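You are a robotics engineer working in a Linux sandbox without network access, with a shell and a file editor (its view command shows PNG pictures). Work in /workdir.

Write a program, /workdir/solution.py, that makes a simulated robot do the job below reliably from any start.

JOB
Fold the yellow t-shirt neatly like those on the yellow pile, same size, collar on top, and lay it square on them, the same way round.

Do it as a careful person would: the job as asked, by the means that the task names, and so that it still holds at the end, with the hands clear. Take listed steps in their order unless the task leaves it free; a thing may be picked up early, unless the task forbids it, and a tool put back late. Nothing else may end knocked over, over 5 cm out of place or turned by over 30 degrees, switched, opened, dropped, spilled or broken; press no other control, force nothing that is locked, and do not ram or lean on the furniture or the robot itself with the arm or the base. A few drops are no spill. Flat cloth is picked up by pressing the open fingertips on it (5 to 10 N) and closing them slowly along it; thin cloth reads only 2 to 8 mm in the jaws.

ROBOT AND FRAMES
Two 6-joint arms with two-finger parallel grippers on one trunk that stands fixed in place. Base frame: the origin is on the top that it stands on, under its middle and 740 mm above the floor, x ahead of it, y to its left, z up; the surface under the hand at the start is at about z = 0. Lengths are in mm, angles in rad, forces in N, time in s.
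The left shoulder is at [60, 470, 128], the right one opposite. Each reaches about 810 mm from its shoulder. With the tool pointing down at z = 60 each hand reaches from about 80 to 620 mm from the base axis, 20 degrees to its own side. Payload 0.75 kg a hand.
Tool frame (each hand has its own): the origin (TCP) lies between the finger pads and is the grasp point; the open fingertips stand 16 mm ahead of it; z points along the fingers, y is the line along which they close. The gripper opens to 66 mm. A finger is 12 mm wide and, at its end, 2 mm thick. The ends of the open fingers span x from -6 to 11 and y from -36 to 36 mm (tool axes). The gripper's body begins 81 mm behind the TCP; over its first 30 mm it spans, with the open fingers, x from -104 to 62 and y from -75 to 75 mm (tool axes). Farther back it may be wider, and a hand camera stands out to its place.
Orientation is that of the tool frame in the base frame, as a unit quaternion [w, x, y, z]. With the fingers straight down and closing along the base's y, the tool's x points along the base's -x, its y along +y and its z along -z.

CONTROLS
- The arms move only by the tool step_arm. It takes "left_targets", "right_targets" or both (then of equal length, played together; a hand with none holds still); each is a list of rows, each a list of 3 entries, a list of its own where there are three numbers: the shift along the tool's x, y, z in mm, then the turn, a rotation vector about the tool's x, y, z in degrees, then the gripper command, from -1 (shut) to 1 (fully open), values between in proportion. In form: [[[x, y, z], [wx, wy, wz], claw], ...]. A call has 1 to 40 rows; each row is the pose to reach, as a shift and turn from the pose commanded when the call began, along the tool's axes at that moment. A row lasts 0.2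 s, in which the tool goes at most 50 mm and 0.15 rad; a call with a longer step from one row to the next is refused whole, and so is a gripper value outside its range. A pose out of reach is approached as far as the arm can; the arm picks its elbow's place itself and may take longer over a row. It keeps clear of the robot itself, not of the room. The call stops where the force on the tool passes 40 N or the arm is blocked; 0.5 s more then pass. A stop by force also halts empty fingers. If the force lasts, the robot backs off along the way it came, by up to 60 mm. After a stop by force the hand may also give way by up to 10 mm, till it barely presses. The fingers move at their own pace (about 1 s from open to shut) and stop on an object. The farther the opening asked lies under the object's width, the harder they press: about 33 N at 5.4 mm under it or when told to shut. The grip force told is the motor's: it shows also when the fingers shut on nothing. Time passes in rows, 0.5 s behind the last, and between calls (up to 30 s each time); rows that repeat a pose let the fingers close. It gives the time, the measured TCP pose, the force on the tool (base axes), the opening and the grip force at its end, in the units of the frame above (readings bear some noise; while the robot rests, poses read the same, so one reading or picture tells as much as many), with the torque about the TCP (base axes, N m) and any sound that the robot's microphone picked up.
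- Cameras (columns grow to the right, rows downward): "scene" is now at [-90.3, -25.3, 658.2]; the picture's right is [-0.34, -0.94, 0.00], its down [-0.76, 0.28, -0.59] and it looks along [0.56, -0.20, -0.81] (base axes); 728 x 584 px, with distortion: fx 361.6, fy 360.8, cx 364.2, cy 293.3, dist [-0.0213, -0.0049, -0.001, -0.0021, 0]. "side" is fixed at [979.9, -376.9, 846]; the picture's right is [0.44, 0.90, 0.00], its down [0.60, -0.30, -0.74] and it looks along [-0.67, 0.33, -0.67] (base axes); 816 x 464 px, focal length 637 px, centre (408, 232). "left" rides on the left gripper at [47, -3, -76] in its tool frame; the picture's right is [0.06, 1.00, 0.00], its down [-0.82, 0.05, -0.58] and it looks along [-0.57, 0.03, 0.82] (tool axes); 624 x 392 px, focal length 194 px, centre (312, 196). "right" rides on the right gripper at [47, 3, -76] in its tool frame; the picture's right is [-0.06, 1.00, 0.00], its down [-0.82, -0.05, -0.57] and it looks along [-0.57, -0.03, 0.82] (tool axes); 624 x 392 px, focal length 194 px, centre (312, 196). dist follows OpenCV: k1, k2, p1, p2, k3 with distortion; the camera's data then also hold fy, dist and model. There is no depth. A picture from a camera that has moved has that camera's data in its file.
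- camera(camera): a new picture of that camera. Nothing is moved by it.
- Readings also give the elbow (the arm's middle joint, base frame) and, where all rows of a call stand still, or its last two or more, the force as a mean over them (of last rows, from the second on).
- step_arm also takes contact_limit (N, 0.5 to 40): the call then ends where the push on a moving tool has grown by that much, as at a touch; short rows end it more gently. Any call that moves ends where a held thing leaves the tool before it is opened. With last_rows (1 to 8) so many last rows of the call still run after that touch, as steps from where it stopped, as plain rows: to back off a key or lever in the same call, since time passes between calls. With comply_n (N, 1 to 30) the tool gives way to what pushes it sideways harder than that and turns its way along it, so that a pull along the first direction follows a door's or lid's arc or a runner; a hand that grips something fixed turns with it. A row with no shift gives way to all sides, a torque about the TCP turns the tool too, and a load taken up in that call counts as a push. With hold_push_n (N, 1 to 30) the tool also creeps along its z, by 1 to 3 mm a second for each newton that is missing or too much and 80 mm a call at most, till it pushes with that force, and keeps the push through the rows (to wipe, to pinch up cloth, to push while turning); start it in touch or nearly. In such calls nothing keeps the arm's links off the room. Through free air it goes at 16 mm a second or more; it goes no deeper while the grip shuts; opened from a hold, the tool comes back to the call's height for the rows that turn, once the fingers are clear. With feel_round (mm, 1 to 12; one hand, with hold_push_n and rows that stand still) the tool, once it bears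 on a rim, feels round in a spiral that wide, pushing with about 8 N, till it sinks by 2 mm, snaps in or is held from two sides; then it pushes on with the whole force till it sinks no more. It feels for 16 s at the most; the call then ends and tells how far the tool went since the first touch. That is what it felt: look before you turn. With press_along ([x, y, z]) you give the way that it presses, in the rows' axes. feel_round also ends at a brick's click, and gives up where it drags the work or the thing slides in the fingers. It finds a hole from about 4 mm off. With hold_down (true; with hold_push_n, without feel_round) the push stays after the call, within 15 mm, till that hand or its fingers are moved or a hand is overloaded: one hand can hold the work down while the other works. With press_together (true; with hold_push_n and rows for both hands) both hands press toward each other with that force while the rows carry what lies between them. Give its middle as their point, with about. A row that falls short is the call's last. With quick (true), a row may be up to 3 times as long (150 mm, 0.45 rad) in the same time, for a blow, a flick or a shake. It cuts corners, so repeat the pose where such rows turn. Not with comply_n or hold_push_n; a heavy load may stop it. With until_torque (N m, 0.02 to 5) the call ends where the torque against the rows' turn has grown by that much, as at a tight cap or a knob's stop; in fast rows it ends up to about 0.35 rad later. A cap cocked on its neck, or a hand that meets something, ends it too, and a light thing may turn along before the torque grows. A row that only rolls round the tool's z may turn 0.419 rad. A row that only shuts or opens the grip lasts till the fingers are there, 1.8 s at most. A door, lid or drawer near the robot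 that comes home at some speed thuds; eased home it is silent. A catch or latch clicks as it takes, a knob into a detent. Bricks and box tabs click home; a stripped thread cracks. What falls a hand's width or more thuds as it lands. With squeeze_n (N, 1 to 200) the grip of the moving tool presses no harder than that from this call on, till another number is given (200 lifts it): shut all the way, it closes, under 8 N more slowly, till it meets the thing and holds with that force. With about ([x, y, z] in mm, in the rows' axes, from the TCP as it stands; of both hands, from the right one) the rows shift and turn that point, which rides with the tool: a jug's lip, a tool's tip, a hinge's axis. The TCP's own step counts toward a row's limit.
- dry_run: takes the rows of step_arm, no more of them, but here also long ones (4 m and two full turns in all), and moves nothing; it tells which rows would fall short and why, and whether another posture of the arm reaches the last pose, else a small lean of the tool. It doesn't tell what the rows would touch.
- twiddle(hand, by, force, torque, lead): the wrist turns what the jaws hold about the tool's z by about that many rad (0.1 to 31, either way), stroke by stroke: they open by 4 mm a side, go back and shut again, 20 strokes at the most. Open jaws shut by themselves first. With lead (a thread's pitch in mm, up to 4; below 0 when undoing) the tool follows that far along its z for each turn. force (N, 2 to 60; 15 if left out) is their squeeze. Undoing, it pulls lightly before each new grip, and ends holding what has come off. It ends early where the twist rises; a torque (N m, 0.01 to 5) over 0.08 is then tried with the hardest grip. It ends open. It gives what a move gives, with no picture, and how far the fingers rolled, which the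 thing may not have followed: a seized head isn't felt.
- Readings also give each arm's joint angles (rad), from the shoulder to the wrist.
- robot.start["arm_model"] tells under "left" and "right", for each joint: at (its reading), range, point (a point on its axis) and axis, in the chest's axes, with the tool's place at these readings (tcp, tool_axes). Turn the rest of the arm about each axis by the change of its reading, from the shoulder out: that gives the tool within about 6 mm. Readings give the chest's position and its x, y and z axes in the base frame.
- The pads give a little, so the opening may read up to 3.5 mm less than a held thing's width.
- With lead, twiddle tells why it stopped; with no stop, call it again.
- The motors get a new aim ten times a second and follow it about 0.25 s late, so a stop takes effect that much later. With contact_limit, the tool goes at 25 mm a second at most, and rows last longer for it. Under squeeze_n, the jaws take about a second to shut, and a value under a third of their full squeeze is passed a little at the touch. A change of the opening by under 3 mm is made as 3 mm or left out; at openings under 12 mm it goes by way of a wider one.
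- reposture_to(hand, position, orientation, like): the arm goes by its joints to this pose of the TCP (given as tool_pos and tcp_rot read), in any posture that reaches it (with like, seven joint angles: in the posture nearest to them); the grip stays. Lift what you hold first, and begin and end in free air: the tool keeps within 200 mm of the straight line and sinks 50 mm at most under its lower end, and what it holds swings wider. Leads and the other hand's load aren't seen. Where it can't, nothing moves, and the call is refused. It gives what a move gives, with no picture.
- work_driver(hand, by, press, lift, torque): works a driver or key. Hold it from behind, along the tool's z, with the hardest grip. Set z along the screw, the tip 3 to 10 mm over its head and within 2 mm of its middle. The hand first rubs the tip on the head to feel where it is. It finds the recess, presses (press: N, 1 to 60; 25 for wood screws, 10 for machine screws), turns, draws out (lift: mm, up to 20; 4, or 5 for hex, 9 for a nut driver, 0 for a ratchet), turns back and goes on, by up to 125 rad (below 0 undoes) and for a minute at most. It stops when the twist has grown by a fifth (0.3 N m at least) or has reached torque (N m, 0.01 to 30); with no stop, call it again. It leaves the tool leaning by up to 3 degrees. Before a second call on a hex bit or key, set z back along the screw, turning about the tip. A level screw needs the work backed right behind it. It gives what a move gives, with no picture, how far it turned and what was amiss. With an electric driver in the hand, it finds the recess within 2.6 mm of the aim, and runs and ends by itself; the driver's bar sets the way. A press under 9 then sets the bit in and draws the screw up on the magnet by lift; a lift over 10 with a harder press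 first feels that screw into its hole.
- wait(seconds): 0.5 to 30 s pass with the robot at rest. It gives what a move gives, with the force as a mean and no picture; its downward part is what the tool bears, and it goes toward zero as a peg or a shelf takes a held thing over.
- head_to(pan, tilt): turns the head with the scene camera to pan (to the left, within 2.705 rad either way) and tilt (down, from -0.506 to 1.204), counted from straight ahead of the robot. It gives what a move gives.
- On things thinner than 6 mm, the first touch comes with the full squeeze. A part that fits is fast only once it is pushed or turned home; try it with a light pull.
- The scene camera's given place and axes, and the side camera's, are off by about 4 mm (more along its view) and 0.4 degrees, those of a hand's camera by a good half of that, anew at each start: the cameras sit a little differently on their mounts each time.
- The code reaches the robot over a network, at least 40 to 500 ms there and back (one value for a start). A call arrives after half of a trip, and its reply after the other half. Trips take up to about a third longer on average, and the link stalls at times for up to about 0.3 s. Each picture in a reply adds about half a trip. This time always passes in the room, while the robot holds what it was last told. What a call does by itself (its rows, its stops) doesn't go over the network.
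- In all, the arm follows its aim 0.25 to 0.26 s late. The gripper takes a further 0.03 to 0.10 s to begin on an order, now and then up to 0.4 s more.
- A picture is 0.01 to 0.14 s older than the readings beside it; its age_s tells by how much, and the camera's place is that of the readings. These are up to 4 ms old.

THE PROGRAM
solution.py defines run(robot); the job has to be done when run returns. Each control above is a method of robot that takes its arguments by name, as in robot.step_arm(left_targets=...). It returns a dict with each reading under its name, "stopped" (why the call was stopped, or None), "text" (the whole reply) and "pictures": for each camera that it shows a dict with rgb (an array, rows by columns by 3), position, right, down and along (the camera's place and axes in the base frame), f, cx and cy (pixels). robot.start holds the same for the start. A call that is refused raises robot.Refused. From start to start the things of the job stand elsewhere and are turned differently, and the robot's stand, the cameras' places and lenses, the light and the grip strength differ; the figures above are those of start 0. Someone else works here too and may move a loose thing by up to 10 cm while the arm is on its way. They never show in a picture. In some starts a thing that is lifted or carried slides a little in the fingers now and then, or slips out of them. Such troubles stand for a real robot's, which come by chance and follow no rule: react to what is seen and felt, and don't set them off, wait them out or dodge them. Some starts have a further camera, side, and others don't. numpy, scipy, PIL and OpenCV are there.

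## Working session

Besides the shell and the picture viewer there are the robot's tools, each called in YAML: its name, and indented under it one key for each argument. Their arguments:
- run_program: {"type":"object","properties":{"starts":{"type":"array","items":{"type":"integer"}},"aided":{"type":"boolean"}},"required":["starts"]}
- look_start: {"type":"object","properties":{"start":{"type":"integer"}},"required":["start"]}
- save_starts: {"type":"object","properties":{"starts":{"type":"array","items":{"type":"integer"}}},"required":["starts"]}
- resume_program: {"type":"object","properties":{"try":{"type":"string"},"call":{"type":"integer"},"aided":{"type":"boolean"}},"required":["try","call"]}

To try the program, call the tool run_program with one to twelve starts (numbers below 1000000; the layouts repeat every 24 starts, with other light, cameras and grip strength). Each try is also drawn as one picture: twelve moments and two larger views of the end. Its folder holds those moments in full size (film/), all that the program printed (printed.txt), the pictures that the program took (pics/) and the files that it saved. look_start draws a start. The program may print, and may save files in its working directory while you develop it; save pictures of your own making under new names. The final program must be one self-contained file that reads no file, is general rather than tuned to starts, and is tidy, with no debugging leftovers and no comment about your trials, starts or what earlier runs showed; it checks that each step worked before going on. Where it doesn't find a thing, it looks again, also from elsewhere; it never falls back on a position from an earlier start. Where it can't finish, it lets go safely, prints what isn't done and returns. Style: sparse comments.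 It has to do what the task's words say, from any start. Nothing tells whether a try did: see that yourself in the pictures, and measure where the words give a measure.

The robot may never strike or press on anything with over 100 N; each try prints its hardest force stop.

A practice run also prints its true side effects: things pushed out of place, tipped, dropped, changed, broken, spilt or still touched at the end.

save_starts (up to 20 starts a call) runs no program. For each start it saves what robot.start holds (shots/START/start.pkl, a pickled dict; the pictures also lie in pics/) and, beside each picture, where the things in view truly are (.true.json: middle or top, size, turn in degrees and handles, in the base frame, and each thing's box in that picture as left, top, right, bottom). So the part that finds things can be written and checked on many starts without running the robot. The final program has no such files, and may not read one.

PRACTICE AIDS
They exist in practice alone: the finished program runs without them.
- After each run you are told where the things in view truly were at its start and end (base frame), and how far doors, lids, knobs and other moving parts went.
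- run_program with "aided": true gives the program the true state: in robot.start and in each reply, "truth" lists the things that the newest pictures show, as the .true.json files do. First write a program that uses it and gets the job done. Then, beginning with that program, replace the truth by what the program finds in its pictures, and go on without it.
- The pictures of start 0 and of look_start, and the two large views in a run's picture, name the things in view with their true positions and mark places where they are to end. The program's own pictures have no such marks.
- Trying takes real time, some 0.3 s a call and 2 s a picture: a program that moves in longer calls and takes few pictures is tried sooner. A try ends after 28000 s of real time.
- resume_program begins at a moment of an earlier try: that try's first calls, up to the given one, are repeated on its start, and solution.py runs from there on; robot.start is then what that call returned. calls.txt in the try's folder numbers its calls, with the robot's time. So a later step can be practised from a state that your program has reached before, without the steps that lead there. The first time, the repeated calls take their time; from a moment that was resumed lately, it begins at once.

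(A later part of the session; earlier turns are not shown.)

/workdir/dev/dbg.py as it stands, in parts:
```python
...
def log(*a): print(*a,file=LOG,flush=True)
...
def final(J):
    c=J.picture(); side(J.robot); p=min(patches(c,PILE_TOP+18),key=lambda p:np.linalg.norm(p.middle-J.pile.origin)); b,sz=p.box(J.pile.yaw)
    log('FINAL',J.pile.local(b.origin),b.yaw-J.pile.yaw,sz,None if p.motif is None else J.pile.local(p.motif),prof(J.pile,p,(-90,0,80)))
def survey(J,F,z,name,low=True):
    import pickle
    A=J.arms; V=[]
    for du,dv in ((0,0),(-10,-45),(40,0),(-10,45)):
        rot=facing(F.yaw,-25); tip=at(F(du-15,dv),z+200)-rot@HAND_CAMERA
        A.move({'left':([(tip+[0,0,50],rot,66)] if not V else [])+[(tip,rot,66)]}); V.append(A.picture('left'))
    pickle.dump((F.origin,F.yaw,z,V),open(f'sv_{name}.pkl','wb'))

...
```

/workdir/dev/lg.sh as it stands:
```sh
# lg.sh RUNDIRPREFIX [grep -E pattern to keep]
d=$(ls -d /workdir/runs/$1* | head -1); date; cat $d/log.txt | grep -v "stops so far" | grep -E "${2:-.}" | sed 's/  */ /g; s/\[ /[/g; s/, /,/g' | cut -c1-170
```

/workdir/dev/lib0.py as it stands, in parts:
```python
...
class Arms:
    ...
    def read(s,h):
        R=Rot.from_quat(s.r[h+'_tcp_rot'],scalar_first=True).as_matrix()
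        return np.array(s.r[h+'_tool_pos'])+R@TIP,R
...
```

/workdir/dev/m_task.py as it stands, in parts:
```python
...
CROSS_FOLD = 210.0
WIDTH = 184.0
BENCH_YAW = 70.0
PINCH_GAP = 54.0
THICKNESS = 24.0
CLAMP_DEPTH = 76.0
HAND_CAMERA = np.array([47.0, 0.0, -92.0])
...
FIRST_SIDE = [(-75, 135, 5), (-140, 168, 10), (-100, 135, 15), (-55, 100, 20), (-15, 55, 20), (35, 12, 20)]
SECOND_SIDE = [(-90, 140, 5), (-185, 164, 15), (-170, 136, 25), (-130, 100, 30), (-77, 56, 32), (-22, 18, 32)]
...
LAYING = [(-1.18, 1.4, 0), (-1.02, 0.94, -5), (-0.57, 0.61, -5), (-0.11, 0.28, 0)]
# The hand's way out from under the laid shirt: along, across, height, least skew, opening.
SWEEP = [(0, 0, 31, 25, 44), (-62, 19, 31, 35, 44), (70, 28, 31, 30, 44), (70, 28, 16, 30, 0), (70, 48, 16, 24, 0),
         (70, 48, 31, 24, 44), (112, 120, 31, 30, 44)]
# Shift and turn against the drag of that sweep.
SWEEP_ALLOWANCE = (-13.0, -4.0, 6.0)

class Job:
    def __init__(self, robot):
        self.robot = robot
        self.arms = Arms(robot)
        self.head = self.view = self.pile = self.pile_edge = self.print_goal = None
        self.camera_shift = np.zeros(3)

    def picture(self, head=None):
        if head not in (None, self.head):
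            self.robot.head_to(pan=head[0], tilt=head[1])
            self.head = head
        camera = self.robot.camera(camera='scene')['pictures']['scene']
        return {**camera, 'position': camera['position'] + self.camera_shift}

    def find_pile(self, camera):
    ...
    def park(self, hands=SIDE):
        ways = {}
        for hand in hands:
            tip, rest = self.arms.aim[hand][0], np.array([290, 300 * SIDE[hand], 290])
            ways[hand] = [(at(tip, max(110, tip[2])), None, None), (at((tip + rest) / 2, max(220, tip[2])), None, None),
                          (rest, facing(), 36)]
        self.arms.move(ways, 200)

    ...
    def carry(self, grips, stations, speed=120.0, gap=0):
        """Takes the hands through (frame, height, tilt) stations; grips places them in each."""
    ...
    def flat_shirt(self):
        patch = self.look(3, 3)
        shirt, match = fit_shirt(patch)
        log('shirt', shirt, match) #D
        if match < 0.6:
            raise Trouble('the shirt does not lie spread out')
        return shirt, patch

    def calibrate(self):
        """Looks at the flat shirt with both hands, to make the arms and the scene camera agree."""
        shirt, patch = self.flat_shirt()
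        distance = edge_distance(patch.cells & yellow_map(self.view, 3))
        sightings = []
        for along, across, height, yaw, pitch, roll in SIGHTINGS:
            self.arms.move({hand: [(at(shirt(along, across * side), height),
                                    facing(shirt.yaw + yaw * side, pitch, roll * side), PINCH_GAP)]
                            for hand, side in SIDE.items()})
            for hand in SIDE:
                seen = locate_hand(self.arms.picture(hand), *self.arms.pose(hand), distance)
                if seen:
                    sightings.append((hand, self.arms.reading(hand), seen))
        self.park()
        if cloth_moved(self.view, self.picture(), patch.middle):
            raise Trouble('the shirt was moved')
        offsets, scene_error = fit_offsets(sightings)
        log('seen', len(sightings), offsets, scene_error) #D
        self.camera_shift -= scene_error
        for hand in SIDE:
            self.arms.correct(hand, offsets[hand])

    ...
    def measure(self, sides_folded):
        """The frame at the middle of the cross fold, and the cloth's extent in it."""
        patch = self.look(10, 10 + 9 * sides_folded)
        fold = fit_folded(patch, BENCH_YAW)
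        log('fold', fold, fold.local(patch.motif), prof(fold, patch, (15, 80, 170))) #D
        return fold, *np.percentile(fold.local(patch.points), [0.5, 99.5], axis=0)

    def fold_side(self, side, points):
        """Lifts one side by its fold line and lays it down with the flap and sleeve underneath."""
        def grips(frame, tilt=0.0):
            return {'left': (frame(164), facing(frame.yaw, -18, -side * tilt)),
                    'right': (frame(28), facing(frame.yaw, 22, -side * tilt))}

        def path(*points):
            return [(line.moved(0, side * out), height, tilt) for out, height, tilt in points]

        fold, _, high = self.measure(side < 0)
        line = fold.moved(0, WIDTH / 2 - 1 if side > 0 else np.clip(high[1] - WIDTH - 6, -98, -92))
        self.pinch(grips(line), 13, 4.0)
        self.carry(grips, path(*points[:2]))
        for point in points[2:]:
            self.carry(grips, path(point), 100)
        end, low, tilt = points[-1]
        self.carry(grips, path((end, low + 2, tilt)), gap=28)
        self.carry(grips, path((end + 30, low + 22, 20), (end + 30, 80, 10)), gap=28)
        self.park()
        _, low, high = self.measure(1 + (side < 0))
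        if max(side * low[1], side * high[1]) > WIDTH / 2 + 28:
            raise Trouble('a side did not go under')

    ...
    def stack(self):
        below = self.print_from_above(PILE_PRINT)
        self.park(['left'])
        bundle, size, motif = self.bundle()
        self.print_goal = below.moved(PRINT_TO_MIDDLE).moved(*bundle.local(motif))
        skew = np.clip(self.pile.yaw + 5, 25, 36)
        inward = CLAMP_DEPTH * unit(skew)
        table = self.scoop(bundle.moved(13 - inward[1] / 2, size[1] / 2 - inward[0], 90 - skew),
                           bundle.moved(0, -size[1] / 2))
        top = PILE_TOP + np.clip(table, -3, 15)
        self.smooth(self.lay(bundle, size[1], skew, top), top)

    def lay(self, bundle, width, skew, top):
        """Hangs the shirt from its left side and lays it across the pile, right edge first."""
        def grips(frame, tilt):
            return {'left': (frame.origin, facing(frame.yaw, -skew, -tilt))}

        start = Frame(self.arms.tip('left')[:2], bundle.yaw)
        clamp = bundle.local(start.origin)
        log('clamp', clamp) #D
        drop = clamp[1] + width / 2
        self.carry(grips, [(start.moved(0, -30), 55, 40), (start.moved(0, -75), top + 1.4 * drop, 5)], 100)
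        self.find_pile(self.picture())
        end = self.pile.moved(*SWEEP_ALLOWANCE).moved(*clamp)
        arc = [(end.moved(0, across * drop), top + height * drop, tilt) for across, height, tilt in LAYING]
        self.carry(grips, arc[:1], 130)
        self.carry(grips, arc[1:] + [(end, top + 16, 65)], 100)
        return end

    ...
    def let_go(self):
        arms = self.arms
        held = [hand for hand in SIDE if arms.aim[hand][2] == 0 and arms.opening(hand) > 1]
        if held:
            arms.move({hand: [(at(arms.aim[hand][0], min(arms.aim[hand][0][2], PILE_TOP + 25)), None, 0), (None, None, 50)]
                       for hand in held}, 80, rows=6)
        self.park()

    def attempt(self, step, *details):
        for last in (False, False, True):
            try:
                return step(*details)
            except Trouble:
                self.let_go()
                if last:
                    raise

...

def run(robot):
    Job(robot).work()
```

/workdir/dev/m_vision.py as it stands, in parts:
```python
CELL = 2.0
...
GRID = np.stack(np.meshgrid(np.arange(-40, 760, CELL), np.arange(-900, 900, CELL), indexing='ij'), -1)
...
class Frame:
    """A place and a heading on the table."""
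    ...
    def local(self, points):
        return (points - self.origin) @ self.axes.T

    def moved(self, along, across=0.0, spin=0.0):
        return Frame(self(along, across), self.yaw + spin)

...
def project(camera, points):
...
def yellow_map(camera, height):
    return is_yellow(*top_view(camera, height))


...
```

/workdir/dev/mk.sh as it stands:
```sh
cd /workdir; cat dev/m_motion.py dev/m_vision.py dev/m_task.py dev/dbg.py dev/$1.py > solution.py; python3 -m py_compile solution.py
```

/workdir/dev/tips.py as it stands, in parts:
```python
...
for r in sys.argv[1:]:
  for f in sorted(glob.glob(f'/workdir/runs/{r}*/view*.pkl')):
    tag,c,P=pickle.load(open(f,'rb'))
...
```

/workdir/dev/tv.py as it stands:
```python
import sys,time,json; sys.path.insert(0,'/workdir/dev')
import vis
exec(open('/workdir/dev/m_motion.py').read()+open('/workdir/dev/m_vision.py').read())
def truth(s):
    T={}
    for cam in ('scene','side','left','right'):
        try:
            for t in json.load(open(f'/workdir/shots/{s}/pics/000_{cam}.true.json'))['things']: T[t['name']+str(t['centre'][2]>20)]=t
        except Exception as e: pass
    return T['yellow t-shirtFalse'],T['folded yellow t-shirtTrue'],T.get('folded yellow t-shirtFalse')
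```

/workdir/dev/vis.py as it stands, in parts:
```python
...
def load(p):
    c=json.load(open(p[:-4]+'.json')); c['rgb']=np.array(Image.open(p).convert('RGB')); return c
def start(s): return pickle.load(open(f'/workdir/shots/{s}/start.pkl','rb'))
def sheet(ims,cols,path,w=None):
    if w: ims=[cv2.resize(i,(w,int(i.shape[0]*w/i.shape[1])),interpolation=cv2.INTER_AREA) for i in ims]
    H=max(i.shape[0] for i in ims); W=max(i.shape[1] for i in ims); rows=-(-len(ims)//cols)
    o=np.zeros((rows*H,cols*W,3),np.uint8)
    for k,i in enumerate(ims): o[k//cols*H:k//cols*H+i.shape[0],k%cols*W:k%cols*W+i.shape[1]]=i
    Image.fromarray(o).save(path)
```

```bash
cd /workdir/dev; cat hg.py; cat k.py; cat sm.sh; cat ph.py; cat sv.py; ls /workdir
```

```text
import sys,glob,pickle
exec(open('m_motion.py').read()+open('m_vision.py').read())
import vis
ims=[]
for d in sorted(sum([glob.glob(f'../runs/{a}*') for a in sys.argv[2:]],[])):
    L=open(d+'/log.txt').read().split('\n'); lay=[l for l in L if l.startswith('lay')]; k=int(sys.argv[1])
    tip=np.array(re.search(r'l \[(.*?)\]',lay[k])[1].split(),float)
    P=sorted(glob.glob(d+'/pics/*.png')); names=[p[-9:-4] for p in P]
    i=[j for j in range(len(P)-1) if names[j]==names[j+1]=='scene'][-1]
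    i=[j for j in range(len(P)-3) if names[j:j+4]==['scene','scene','_side','scene']][-1] if '_side' in names else i
    c=vis.load(P[i+(0,3)[k]]); im=vis.top(c,2,xr=(tip[0]-200,tip[0]+250),yr=(tip[1]-225,tip[1]+225),s=1); cv2.circle(im,(225,250),5,(255,0,0),2); cv2.putText(im,d[8:],(5,440),0,.7,(255,0,255),2); ims.append(im)
vis.sheet(ims,4,'/workdir/tmp/a.png')
exec(open('fake.py').read())
import tv
log=peek=prof=lambda *a:0
cloth_moved=lambda *a:False
find_fingertip=lambda *a:None
class P: middle=np.zeros(2)
PILES=[(350,330,3),(249,242,14),(215,247,23),(213,255,-8),(283,255,-9),(222,267,26),(248,255,-19),(244,300,-11),(331,404,26),(344,579,2),(374,592,4),(326,432,8)]
for n in map(int,sys.argv[2:] or range(12)):
    print('start',n)
    R=Fake(n); J=Job(R); J.park(); x,y,a=PILES[n]; J.pile=Frame((x,y),a); J.pile_edge=min(J.pile(u,-98)[1] for u in (-105,95))
    c=np.array(tv.truth(n)[0]['own_corners'])[:,:2]; sh=Frame((c[0]+c[1])/2,heading(c[0]-c[1])-90)
    fit_shirt=lambda *a:(sh,1); J.look=lambda *h:P; J.view=J.picture(); P.cells=yellow_map(J.view,3); locate_hand=lambda *a:None; J.calibrate()
    bench=Frame((295,np.clip(J.pile_edge-285,-200,-70)),70).moved(9,5)
    J.measure=lambda a:(bench,[0,-90],[220,90]); J.fold_hem(); J.fold_side(1,FIRST_SIDE)
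    bench=bench.moved(0,52); J.fold_side(-1,SECOND_SIDE)
    L=[bench.moved(105,0)]+[Frame((310,np.clip(J.pile_edge-270,-190,-20)),15)]*9
    J.bundle=lambda *y:(L.pop(0),np.array([215,180]),np.zeros(2)); J.slide(); J.find_pile=lambda c:0; patches=lambda *a:[type('Q',(),dict(motif=J.pile.origin))]; fit_print=lambda *a:J.pile; J.stack()
    R.report(int(sys.argv[1]))
# sm.sh RUN : summary of all starts
cd /workdir/dev; for d in $(ls -d ../runs/$1_* | sort -V); do n=$(basename $d); echo "== $n"; bash lg.sh $n "${2:-^(bundle|seen|above|RESULT|table|clamp|peek|TROUBLE)}" | tail -n +2 | awk '/^bundle/{b=$0;next}{if(b&&/^table/){print b;b=""};print}' | cut -c1-${3:-130}; done
import sys,re,glob
exec(open('m_motion.py').read()+open('m_vision.py').read())
np.set_printoptions(precision=0,suppress=True,linewidth=200)
num=lambda l:np.array(re.findall(r'-?\d+\.?\d*',l),float)
def rigid(A,B):
    a,b=A-A.mean(0),B-B.mean(0); t=np.degrees(np.arctan2((a[:,0]*b[:,1]-a[:,1]*b[:,0]).sum(),(a*b).sum())); return t
for d in sorted(sum([glob.glob(f'../runs/{a}*') for a in sys.argv[1:]],[])):
    L=open(d+'/log.txt').read().split('\n'); T=None; out=[]; on=False; tag=None
    for i,l in enumerate(L):
        if l.strip().startswith('T ['): T=num(l)[:18].reshape(-1,3) if len(num(l))>17 else None
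        elif l.startswith('bundle') and not on: n=num(l); B=Frame(n[:2],n[2]); sz=n[3:5]; pr=n[5:7]; T0=T
        elif l.startswith('pile'): n=num(l); P=Frame(n[:2],n[2])
        elif l.startswith('clamp'): cl=num(l); on=True; Tc=T
        elif on and re.match('smooth|print_from',l) and T is not None:
            A,Q=B.local(T0[:,:2]),P.local(T[:,:2]); out.append(np.r_[Q[5]-A[5],heading(Q[4]-Q[5])-heading(A[4]-A[5])].round().astype(int).tolist()); top=T[5,2]
            if l.startswith('print'): break
    if not out: continue
    A=B.local(T0[:,:2]); print(d[8:],'W',sz[1].round(),'R',(-sz[1]/2-pr[1]).round(),'slv',A[2],B.local(Tc[2,:2]),'cl',cl,'land',out[0],*[o for j,o in enumerate(out[1:]) if np.abs(np.array(o)-out[j]).max()>2],'top',T0[5,2],top-42)
# sv.py RUN name [RUN name ...] : plane-sweep height maps
import sys,glob,pickle
exec(open('/workdir/dev/m_motion.py').read()+open('/workdir/dev/m_vision.py').read())
import vis
ims=[]
for run,name in zip(sys.argv[1::2],sys.argv[2::2]):
    o,yaw,z0,V=pickle.load(open(sorted(glob.glob(f'/workdir/runs/{run}*/sv_{name}.pkl'))[0],'rb')); F=Frame(o,yaw)
    a=np.arange(150,-150,-1.); U,W=np.meshgrid(a,a,indexing='ij'); XY=F.origin+np.dstack([U,W])@F.axes
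    base=42 if z0>50 else 0; Z=np.arange(-4,base+66,1.); C=[]; 
    def view(c,z): return cv2.remap(c['rgb'].astype(np.float32),project(c,np.dstack([XY,np.full(U.shape,z)])).astype(np.float32),None,cv2.INTER_CUBIC)
    for z in Z:
        I=[view(c,z) for c in V]; M=[cv2.erode((i[...,0]>70).astype(np.uint8),np.ones((9,9))).astype(np.float32) for i in I]
        G=[np.log(np.maximum(i.mean(2),0)+10) for i in I]; G=[np.tanh((cv2.GaussianBlur(g,(0,0),.8)-cv2.GaussianBlur(g,(0,0),3))*30) for g in G]
        n=d=0
        for i in range(len(V)):
            for j in range(i):
                m=M[i]*M[j]; n=n+G[i]*G[j]*m; d=d+(G[i]**2+G[j]**2)/2*m
        C.append(cv2.GaussianBlur(n,(0,0),4)/(cv2.GaussianBlur(d,(0,0),4)+1e-3))
    C=np.array(C); H=Z[C.argmax(0)]-base; H=ndimage.median_filter(H,7)
    rgb=cv2.remap(V[0]['rgb'],project(V[0],np.dstack([XY,np.full(U.shape,base+22)])).astype(np.float32),None,cv2.INTER_CUBIC)
    col=cv2.applyColorMap(np.clip(H/55*255,0,255).astype(np.uint8),cv2.COLORMAP_TURBO)[...,::-1]
    for im,txt in ((rgb,0),(col,1)):
        im=cv2.resize(im,None,fx=1.6,fy=1.6); k=lambda u,v:(int((150-v)*1.6),int((150-u)*1.6))
        cv2.rectangle(im,k(114.5,94.5),k(-114.5,-94.5),(255,0,255),1)
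        if txt:
            for u in range(-90,91,30):
                for v in range(-75,76,30): p=k(u,v); cv2.putText(im,str(int(H[150-u,150-v])),(p[0]-10,p[1]+5),0,.5,(0,0,0),1)
        else: cv2.putText(im,run+' '+name,(5,20),0,.6,(255,0,255),2)
        ims.append(im)
vis.sheet(ims,min(4,len(ims)),'/workdir/tmp/b.png')
__pycache__
dev
pics
runs
shots
solution.py
start0
tmp
```

```bash
cd /workdir/dev; bash sm.sh 041; python3 ph.py 041
```

```text
== 041_start0
seen 6 {'left': array([0.2,-0.4,1. ,-1. ,-1.7,-0.9]),'right': array([-0.6,0.8,-0.6,-0.5,1.6,-0.3])} [-2.6 -1.7 0. ]
above [-39.1 -2.2] -0.244140534556343
bundle <[312.7 -44.1] 18.4> [208.2 186.5] [-25.9 1.7] ([(-90,-88,90),(0,-93,94),(80,-98,93)],'u',[(-70,-108,101),(0,-104,99),(70,-
table -1.0608807876117865
clamp [-5.8 19.2]
above [-43.1 -10.1] 5.669138296003149
RESULT [-22. -9.6] 5.913278830559492
TROUBLE it lies 24 mm and 6 degrees off
above [-43.2 -10. ] 5.5935338801208
RESULT [-22.1 -9.5] 5.837674414677143
TROUBLE it lies 24 mm and 6 degrees off
above [-43.1 -10.3] 5.648313742583065
RESULT [-22. -9.8] 5.892454277139408
TROUBLE it lies 24 mm and 6 degrees off
== 041_start1
seen 6 {'left': array([0.4,-0.3,0.7,-0.2,-0. ,-1. ]),'right': array([-1. ,0.4,-0.2,2.5,0.7,-2.1])} [-0.7 3.8 0. ]
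above [-44.2 -0.6] -0.027314328756062878
bundle <[313.2 -136.2] 18.2> [214.8 181.2] [-28.3 2.8] ([(-90,-88,89),(0,-90,92),(80,-95,87)],'u',[(-70,-110,104),(0,-107,101),(70
table 0.15069029264509126
clamp [-5. 19.4]
above [0. 39.5] -10.188036686955085
RESULT [28.5 37.3] -10.160722358199022
TROUBLE it lies 47 mm and 10 degrees off
above [-0. 38.9] -10.25929285662675
RESULT [28.5 36.8] -10.231978527870687
TROUBLE it lies 47 mm and 10 degrees off
above [0.2 39.2] -10.289056007141356
RESULT [28.7 37.1] -10.261741678385293
TROUBLE it lies 47 mm and 10 degrees off
== 041_start3
seen 6 {'left': array([0.2,-0.6,1.3,-0.3,-2.4,0.7]),'right': array([-1.5,0.2,0.4,2.9,-0.2,-2.1])} [-3.9 2.5 0. ]
above [-48.1 -0.2] -0.1035061273158675
bundle <[313.9 -125.9] 17.3> [209.7 192.5] [-27.1 -2.3] ([(-90,-87,89),(0,-96,97),(80,-102,100)],'u',[(-70,-111,103),(0,-105,100),
table -0.8520479701843051
clamp [-7.2 24.3]
above [-47.9 -20.7] 9.334966466194865
RESULT [-16.6 -18.3] 9.438472593510733
TROUBLE it lies 25 mm and 9 degrees off
above [-47.8 -20.7] 9.351832008914272
RESULT [-16.6 -18.3] 9.45533813623014
TROUBLE it lies 25 mm and 9 degrees off
above [-48.1 -20.6] 9.258307903800269
RESULT [-16.9 -18.2] 9.361814031116136
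TROUBLE it lies 25 mm and 9 degrees off
== 041_start4
seen 6 {'left': array([0.9,0. ,0.2,-1.8,-0.4,4.7]),'right': array([-0.8,-0.3,0.1,0.7,-0.4,-1.6])} [3.8 0.9 0. ]
above [-46.4 -3.4] 0.3070812662190434
bundle <[307.4 -129.6] 16.2> [211.2 191.3] [-23.6 -3.1] ([(-90,-93,90),(0,-94,97),(80,-102,98)],'u',[(-70,-99,105),(0,-108,102),(7
table 0.45482525078285363
clamp [-6.6 23.3]
above [-39.6 -10.6] 4.459654368439493
RESULT [-13.7 -4.1] 4.152573102220449
== 041_start7
seen 6 {'left': array([0.3,-0.3,0.6,0.2,1.2,0.3]),'right': array([-1.8,1. ,-1.4,3.5,2.8,-0.9])} [6.4 2. 0. ]
above [-39.2 -2. ] -0.03965064497750426
bundle <[311.8 -79.6] 17.6> [213. 195.9] [-27.4 2.1] ([(-90,-93,93),(0,-99,98),(80,-99,100)],'u',[(-70,-104,108),(0,-106,103),(70,
table 0.979487576688566
clamp [-6.8 24.9]
above [-42.3 -13.9] 10.875742762144153
RESULT [-19.6 -14. ] 10.915393407121657
TROUBLE it lies 24 mm and 11 degrees off
above [-41.9 -14.3] 10.736352002859594
RESULT [-19.3 -14.3] 10.776002647837098
TROUBLE it lies 24 mm and 11 degrees off
above [-42.1 -14. ] 10.809175101323625
RESULT [-19.5 -14. ] 10.848825746301129
TROUBLE it lies 24 mm and 11 degrees off
== 041_start8
seen 6 {'left': array([0.5,-0.3,0.6,-1.8,-0.8,3.7]),'right': array([-2.1,0. ,0.1,4.3,0.4,-4.8])} [-1.3 -2.6 0. ]
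above [-42.8 -2.1] -0.14979461384509563
bundle <[310.9 -21. ] 16.5> [209.2 184.5] [-26.4 1. ] ([(-90,-89,90),(0,-92,93),(80,-96,93)],'u',[(-70,-101,103),(0,-103,101),(70,
table -0.9293087854847535
clamp [-10.8 21.7]
above [-40.9 -17.8] 7.532944573060011
RESULT [-15.7 -16.7] 7.682739186905106
TROUBLE it lies 23 mm and 8 degrees off
above [-41.3 -18. ] 7.725484755640853
RESULT [-16.1 -16.9] 7.875279369485948
TROUBLE it lies 23 mm and 8 degrees off
above [-40.9 -18. ] 7.680234117122179
RESULT [-15.7 -16.9] 7.830028730967275
TROUBLE it lies 23 mm and 8 degrees off
== 041_start11
seen 6 {'left': array([0.5,0. ,-0.3,-1.5,0.2,-1.5]),'right': array([0.4,-0. ,0. ,-2.6,0.3,-0.7])} [-2.8 -5.5 0. ]
above [-43.4 -2.9] -0.2684813850007668
bundle <[311.4 -18.9] 18.7> [214.7 190.7] [-26.6 -1.3] ([(-90,-100,94),(0,-94,97),(80,-93,94)],'u',[(-70,-106,108),(0,-107,103),(7
table 2.19249765390364
clamp [-5.6 21.9]
above [-40.4 -12. ] 9.98754585015254
RESULT [-14.3 -7.8] 10.256027235153306
TROUBLE it lies 16 mm and 10 degrees off
above [-40.3 -12. ] 10.038011031482277
RESULT [-14.2 -7.8] 10.306492416483044
TROUBLE it lies 16 mm and 10 degrees off
above [-39.7 -12.2] 10.08774774290087
RESULT [-13.6 -7.9] 10.356229127901637
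TROUBLE it lies 16 mm and 10 degrees off
== 041_start29
seen 6 {'left': array([0.1,-1.3,1. ,-0.3,-2.1,2.2]),'right': array([-1.1,0.4,-1.1,0.9,1.2,-0.7])} [7.2 2.3 0. ]
above [-42.2 -0.7] 0.21424177392261257
bundle <[311. -126.8] 16.6> [215.5 183.9] [-26.2 0.7] ([(-90,-94,92),(0,-91,93),(80,-92,93)],'u',[(-70,-108,106),(0,-106,106),(70,
table 5.570006872780734
clamp [-11.6 23.5]
TROUBLE a move ended early (stopped in row 4 (left hand): the force on the tool passed its limit at 40 N (the readings are from af
above [-58.2 5. ] 10.21171309118473
RESULT [-33.9 5.1] 9.997471317262118
TROUBLE it lies 34 mm and 10 degrees off
above [-58.2 5.1] 10.158049416651895
RESULT [-33.8 5.2] 9.943807642729283
TROUBLE it lies 34 mm and 10 degrees off
above [-58.3 5. ] 10.16509144191507
RESULT [-33.9 5.1] 9.950849667992458
TROUBLE it lies 34 mm and 10 degrees off
041_start0 W 186.0 R -95.0 slv [38. 37.] [27. 22.] cl [-6. 19.] land [-13, -12, 6] [-37, -9, 17] [-24, -9, 16] [-24, -5, 11] top 36.0 34.0
041_start1 W 181.0 R -93.0 slv [33. 35.] [30. 24.] cl [-5. 19.] land [-6, -7, 6] [-24, -6, 16] [25, 16, -8] [27, 16, -11] [26, 27, -6] top 35.0 42.0
041_start11 W 191.0 R -94.0 slv [28. 44.] [21. 31.] cl [-6. 22.] land [-13, -15, 5] [-25, -14, 12] [-16, -13, 8] [-17, -7, 10] top 31.0 34.0
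041_start29 W 184.0 R -93.0 slv [28. 37.] [16. 24.] cl [-12.  24.] land [-11, -8, 2] [-41, -6, 10] [-40, -3, 10] [-37, 0, 8] [-37, 4, 7] top 29.0 41.0
041_start3 W 192.0 R -94.0 slv [42. 33.] [34. 24.] cl [-7. 24.] land [-12, -18, 5] [-28, -21, 13] [-22, -20, 10] [-23, -14, 13] top 37.0 36.0
041_start4 W 191.0 R -93.0 slv [28. 28.] [19. 16.] cl [-7. 23.] land [-14, -10, -2] [-37, -9, 14] [-20, -4, 5] [-19, 0, 5] top 37.0 39.0
041_start7 W 196.0 R -100.0 slv [46. 23.] [39. 20.] cl [-7. 25.] land [-5, -27, 9] [-22, -25, 14] [-17, -25, 12] [-16, -21, 14] top 36.0 46.0
041_start8 W 184.0 R -93.0 slv [34. 38.] [24. 27.] cl [-11.  22.] land [-12, -18, 5] [-17, -19, 7] [-12, -11, 9] top 32.0 35.0
```

```bash
cd /workdir/dev; cat > dg.py <<'E'
import sys,glob,pickle
exec(open('m_motion.py').read()+open('m_vision.py').read())
import vis
ims=[]
for d in sorted(sum([glob.glob(f'../runs/{a}*') for a in sys.argv[1:]],[])):
    for f in sorted(glob.glob(d+'/view*.pkl')):
        n,c,P=pickle.load(open(f,'rb'))
        if n!='lay': continue
        L=[l for l in open(d+'/log.txt') if l.startswith('bundle')][-1]; yaw=float(re.findall(r'-?\d+\.?\d*',L)[2])
        H=Frame(P['left'][0][:2],yaw); t=H.local(GRID[yellow_map(c,2)])
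        print(d[8:],[int(np.sum((t[:,0]>-60)&(t[:,0]<20)&(t[:,1]>v)&(t[:,1]<80))*4) for v in (0,10,20,30)],P['left'][0].round())
        a=np.arange(200,-200,-1.); U,W=np.meshgrid(a,a,indexing='ij'); XY=H.origin+np.dstack([U,W])@H.axes
        im=cv2.remap(c['rgb'],project(c,np.dstack([XY,np.full(U.shape,2.)])).astype(np.float32),None,cv2.INTER_CUBIC); cv2.rectangle(im,(120,180),(185,260),(255,0,255),1); cv2.putText(im,d[8:],(5,390),0,.7,(255,0,255),2); ims.append(im)
vis.sheet(ims,4,'/workdir/tmp/a.png')
E
python3 dg.py 041 038
```

```text
038_start10 [0, 0, 0, 0] [321. -74. 197.]
038_start5 [0, 0, 0, 0] [ 317. -184.  190.]
038_start6 [0, 0, 0, 0] [ 320. -194.  207.]
041_start0 [0, 0, 0, 0] [325. -99. 195.]
041_start1 [0, 0, 0, 0] [ 324. -190.  193.]
041_start11 [0, 0, 0, 0] [322. -71. 205.]
041_start29 [0, 0, 0, 0] [ 314. -180.  203.]
041_start3 [0, 0, 0, 0] [ 321. -176.  209.]
041_start4 [0, 0, 0, 0] [ 315. -182.  204.]
041_start7 [1940, 1232, 656, 256] [ 321. -131.  214.]
041_start8 [0, 0, 0, 0] [316. -74. 199.]
```

View /workdir/tmp/a.png

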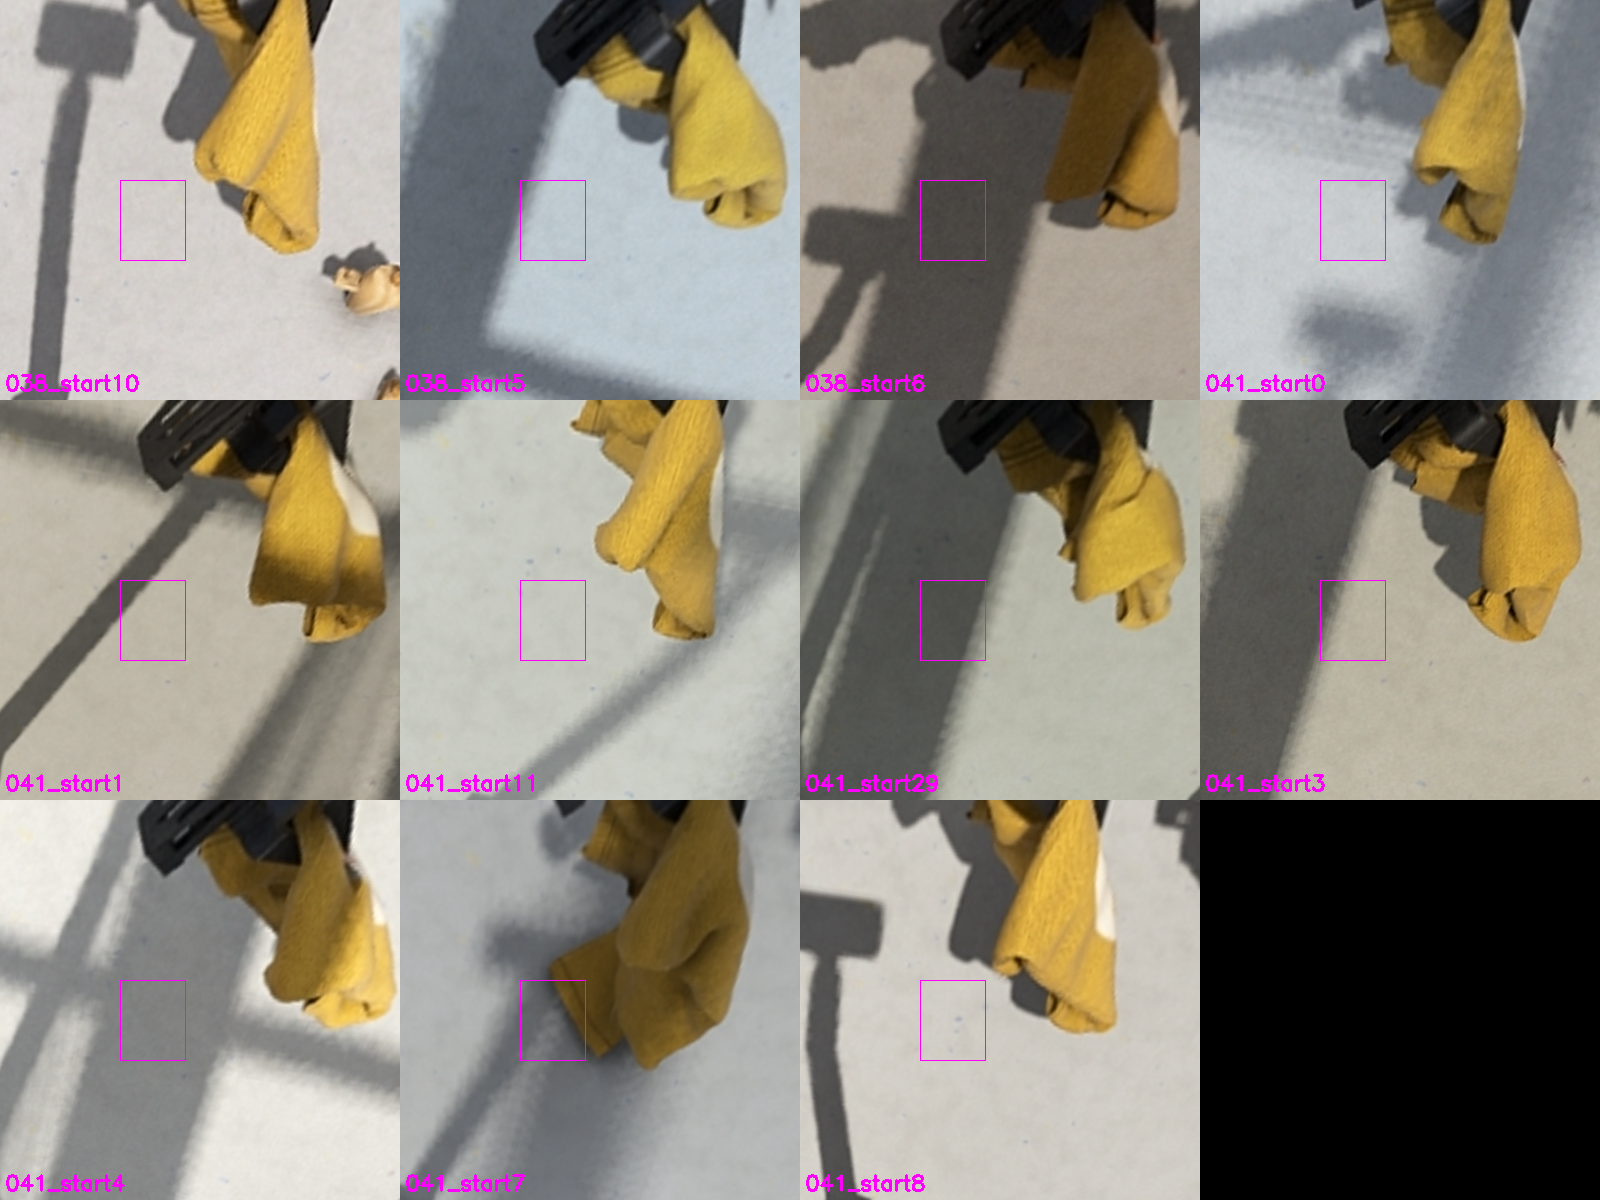

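```bash
cd /workdir/dev; cp m_task.py m_task_041.py; python3 - <<'E'
s=open('m_task.py').read()
def rep(a,b):
    global s
    assert s.count(a)==1,a
    s=s.replace(a,b)
rep("WIDTH = 184.0\n","FOLD_LINES = {1: 89.0, -1: -87.0}\n")
rep("CLAMP_DEPTH = 76.0","CLAMP_DEPTH = 80.0")
rep("""SWEEP = [(0, 0, 31, 25, 44), (-62, 19, 31, 35, 44), (70, 28, 31, 30, 44), (70, 28, 16, 30, 0), (70, 48, 16, 24, 0),
         (70, 48, 31, 24, 44), (112, 120, 31, 30, 44)]""","""SWEEP = [(0, 0, 31, 25, 44), (0, 26, 31, 25, 44), (68, 30, 31, 25, 44), (68, 30, 16, 25, 0), (68, 50, 16, 19, 0),
         (68, 50, 31, 19, 44), (105, 118, 31, 25, 44)]""")
rep("(-13.0, -4.0, 6.0)","(-7.0, 1.0, 2.0)")
rep("fold, _, high = self.measure(side < 0)\n        line = fold.moved(0, WIDTH / 2 - 1 if side > 0 else np.clip(high[1] - WIDTH - 6, -98, -92))","line = self.measure(side < 0)[0].moved(0, FOLD_LINES[side])")
rep("> WIDTH / 2 + 28:","> side * FOLD_LINES[side] + 32:")
rep("13 - inward[1] / 2","17 - inward[1] / 2")
rep("""        self.find_pile(self.picture())
        end = self.pile.moved(*SWEEP_ALLOWANCE).moved(*clamp)
        arc = [(end.moved(0, across * drop), top + height * drop, tilt) for across, height, tilt in LAYING]
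""","""        view = self.picture()
        self.find_pile(view)
        below = start.moved(-20, -35).local(GRID[yellow_map(view, 2)])
        sleeve_hangs = np.sum(np.abs(below).max(1) < 40) * CELL ** 2 > 500
        log('hangs', np.sum(np.abs(below).max(1) < 40) * CELL ** 2) #D
        end = self.pile.moved(*SWEEP_ALLOWANCE).moved(*clamp)
        arc = [(end.moved(0, across * drop), top + height * drop, tilt)
               for across, height, tilt in TUCKING * sleeve_hangs + LAYING]
""")
rep("# The hand's way out","""# What comes before that arc when the far sleeve hangs loose, to lay it underneath again.
TUCKING = [(0.0, 2.6, 0), (-0.2, 2.3, 0), (-0.75, 1.8, 0)]
# The hand's way out""")
rep("sleeve_hangs = np.sum(np.abs(below).max(1) < 40) * CELL ** 2 > 500","sleeve_hangs = bool(np.sum(np.abs(below).max(1) < 40) * CELL ** 2 > 500)")
i=s.index("    def attempt("); j=s.index("def run(robot)")
s=s[:i]+'''    def attempt(self, step, tries):
        for left in reversed(range(tries)):
            try:
                return step()
            except Trouble:
                with contextlib.suppress(Trouble):
                    self.let_go()
                if not left or self.laid:
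                    raise

    def work(self):
        steps = [('finding the shirt', self.calibrate, 3),
                 ('folding the hem under', self.fold_hem, 3),
                 ('folding the left side', lambda: self.fold_side(1, FIRST_SIDE), 3),
                 ('folding the right side', lambda: self.fold_side(-1, SECOND_SIDE), 3),
                 ('making room beside the shirt', self.slide, 2),
                 ('laying the shirt on the pile', self.stack, 3),
                 ('squaring the shirt with the pile', self.inspect, 1)]
        for index, (_, step, tries) in enumerate(steps):
            try:
                self.attempt(step, tries)
            except Trouble as trouble:
                print(f'Stopped: {trouble}. Not done: {", ".join(name for name, _, _ in steps[index:])}.')
                return
        print('The shirt lies folded on the pile.')


'''+s[j:]
rep("        shirt, patch = self.flat_shirt()\n        distance","        self.park()\n        shirt, patch = self.flat_shirt()\n        distance")
rep("        self.camera_shift = np.zeros(3)\n","        self.camera_shift = np.zeros(3)\n        self.laid = False\n")
rep("        self.carry(grips, arc[:1], 130)\n","        self.carry(grips, arc[:1], 130)\n        self.laid = True\n")
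open('m_task.py','w').write(s)
E
cat fake.py | head -60; python3 k.py 0 2>&1 | tail -40; cat ../runs/041_start7*/calls.txt | tail -45
```

```text
import sys; sys.path.insert(0,'/workdir/dev')
import vis
exec(''.join(open(f'/workdir/dev/m_{n}.py').read() for n in ('motion','vision','task')))
np.set_printoptions(precision=0,suppress=True,linewidth=200)
class Fake:
    class Refused(Exception): pass
    def __init__(s,n=1):
        s.start=vis.start(n); s.r=dict(s.start); s.stat={}
        s.p={h:(np.array(s.r[h+'_tool_pos']),Rotation.from_quat(np.roll(s.r[h+'_tcp_rot'],-1)).as_matrix()) for h in SIDE}
    def head_to(s,**k): return s.r
    def camera(s,camera): return s.start
    def step_arm(s,quick=False,**k):
        f=sys._getframe(3)
        while f.f_code.co_name in ('carry','press','hover','pinch','move'): f=f.f_back
        for h in SIDE:
            p0,R0=s.p[h]; last=None
            for d,w,g in k.get(h+'_targets',[]):
                p=p0+R0@d; R=R0@Rotation.from_rotvec(w,degrees=True).as_matrix(); s.p[h]=(p,R)
                arm=wrist(h,p+16*R[:,2],R); a=arm_angles(arm); e=Rotation.from_matrix(forearm(a)[1].T@R).as_euler('ZYZ')
                q=np.degrees(np.r_[a,e]); dq=0 if last is None else np.abs(q-last).max(); last=q
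                s.stat.setdefault((f.f_code.co_name,h),[]).append(np.r_[q,np.linalg.norm(arm),dq,quick])
                s.r[h+'_tool_pos']=p; s.r[h+'_tcp_rot']=np.roll(Rotation.from_matrix(R).as_quat(),1); s.r[h+'_opening']=max(7,g*33+33)
                s.r[h+'_contact_force']=[0,0,max(0,-(p+16*R[:,2])[2]+abs(R[2,1])*(g*33+33)/2)]
        return s.r
    def report(s,all=False):
        for k,v in s.stat.items():
            v=np.array(v); lo,hi=v.min(0),v.max(0)
            bad=hi[1]>79 or hi[2]>160 or max(-lo[3],hi[3],-lo[5],hi[5])>170 or hi[4]>122 or lo[4]<12 or hi[7]>25
            if all or bad: print('BAD' if bad else '   ',k,len(v),lo[:7],hi)
        s.stat={}
start 0
start 1
start 2
start 3
start 4
start 5
start 6
start 7
start 8
start 9
start 10
start 11
99 157.1 s camera
100 157.2 s camera
101 157.4 s camera
102 160.9 s step_arm
103 161.0 s camera
104 161.2 s camera
105 166.0 s step_arm
106 166.2 s camera
107 166.3 s camera
108 167.8 s step_arm
109 169.4 s step_arm
110 172.0 s step_arm
111 173.5 s step_arm
112 175.1 s step_arm
113 176.5 s step_arm
114 178.3 s step_arm
115 179.9 s step_arm
116 182.3 s step_arm
117 182.4 s camera
118 184.2 s step_arm
119 184.3 s camera
120 185.6 s step_arm
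121 185.7 s camera
122 187.4 s step_arm
123 187.5 s camera
124 189.3 s step_arm
125 189.4 s camera
126 190.7 s step_arm
127 190.8 s camera
128 192.5 s step_arm
129 192.6 s camera
130 194.6 s step_arm
131 194.7 s camera
132 195.9 s step_arm
133 196.0 s camera
134 196.2 s camera
135 196.4 s camera
136 198.3 s step_arm
137 198.6 s camera
138 199.6 s step_arm
139 199.7 s camera
140 201.0 s step_arm
141 201.1 s camera
142 202.4 s step_arm
143 202.5 s camera
```

```bash
cd /workdir/dev; cat > full.py <<'E'
def run(robot):
    J=Job(robot); CAMS.update(lay=['side','scene']); J.work()
    try: final(J); survey(J,J.pile,75,'end')
    except Exception as e: log('nofinal',e)
E
bash mk.sh full
```

```text
(no output)
```

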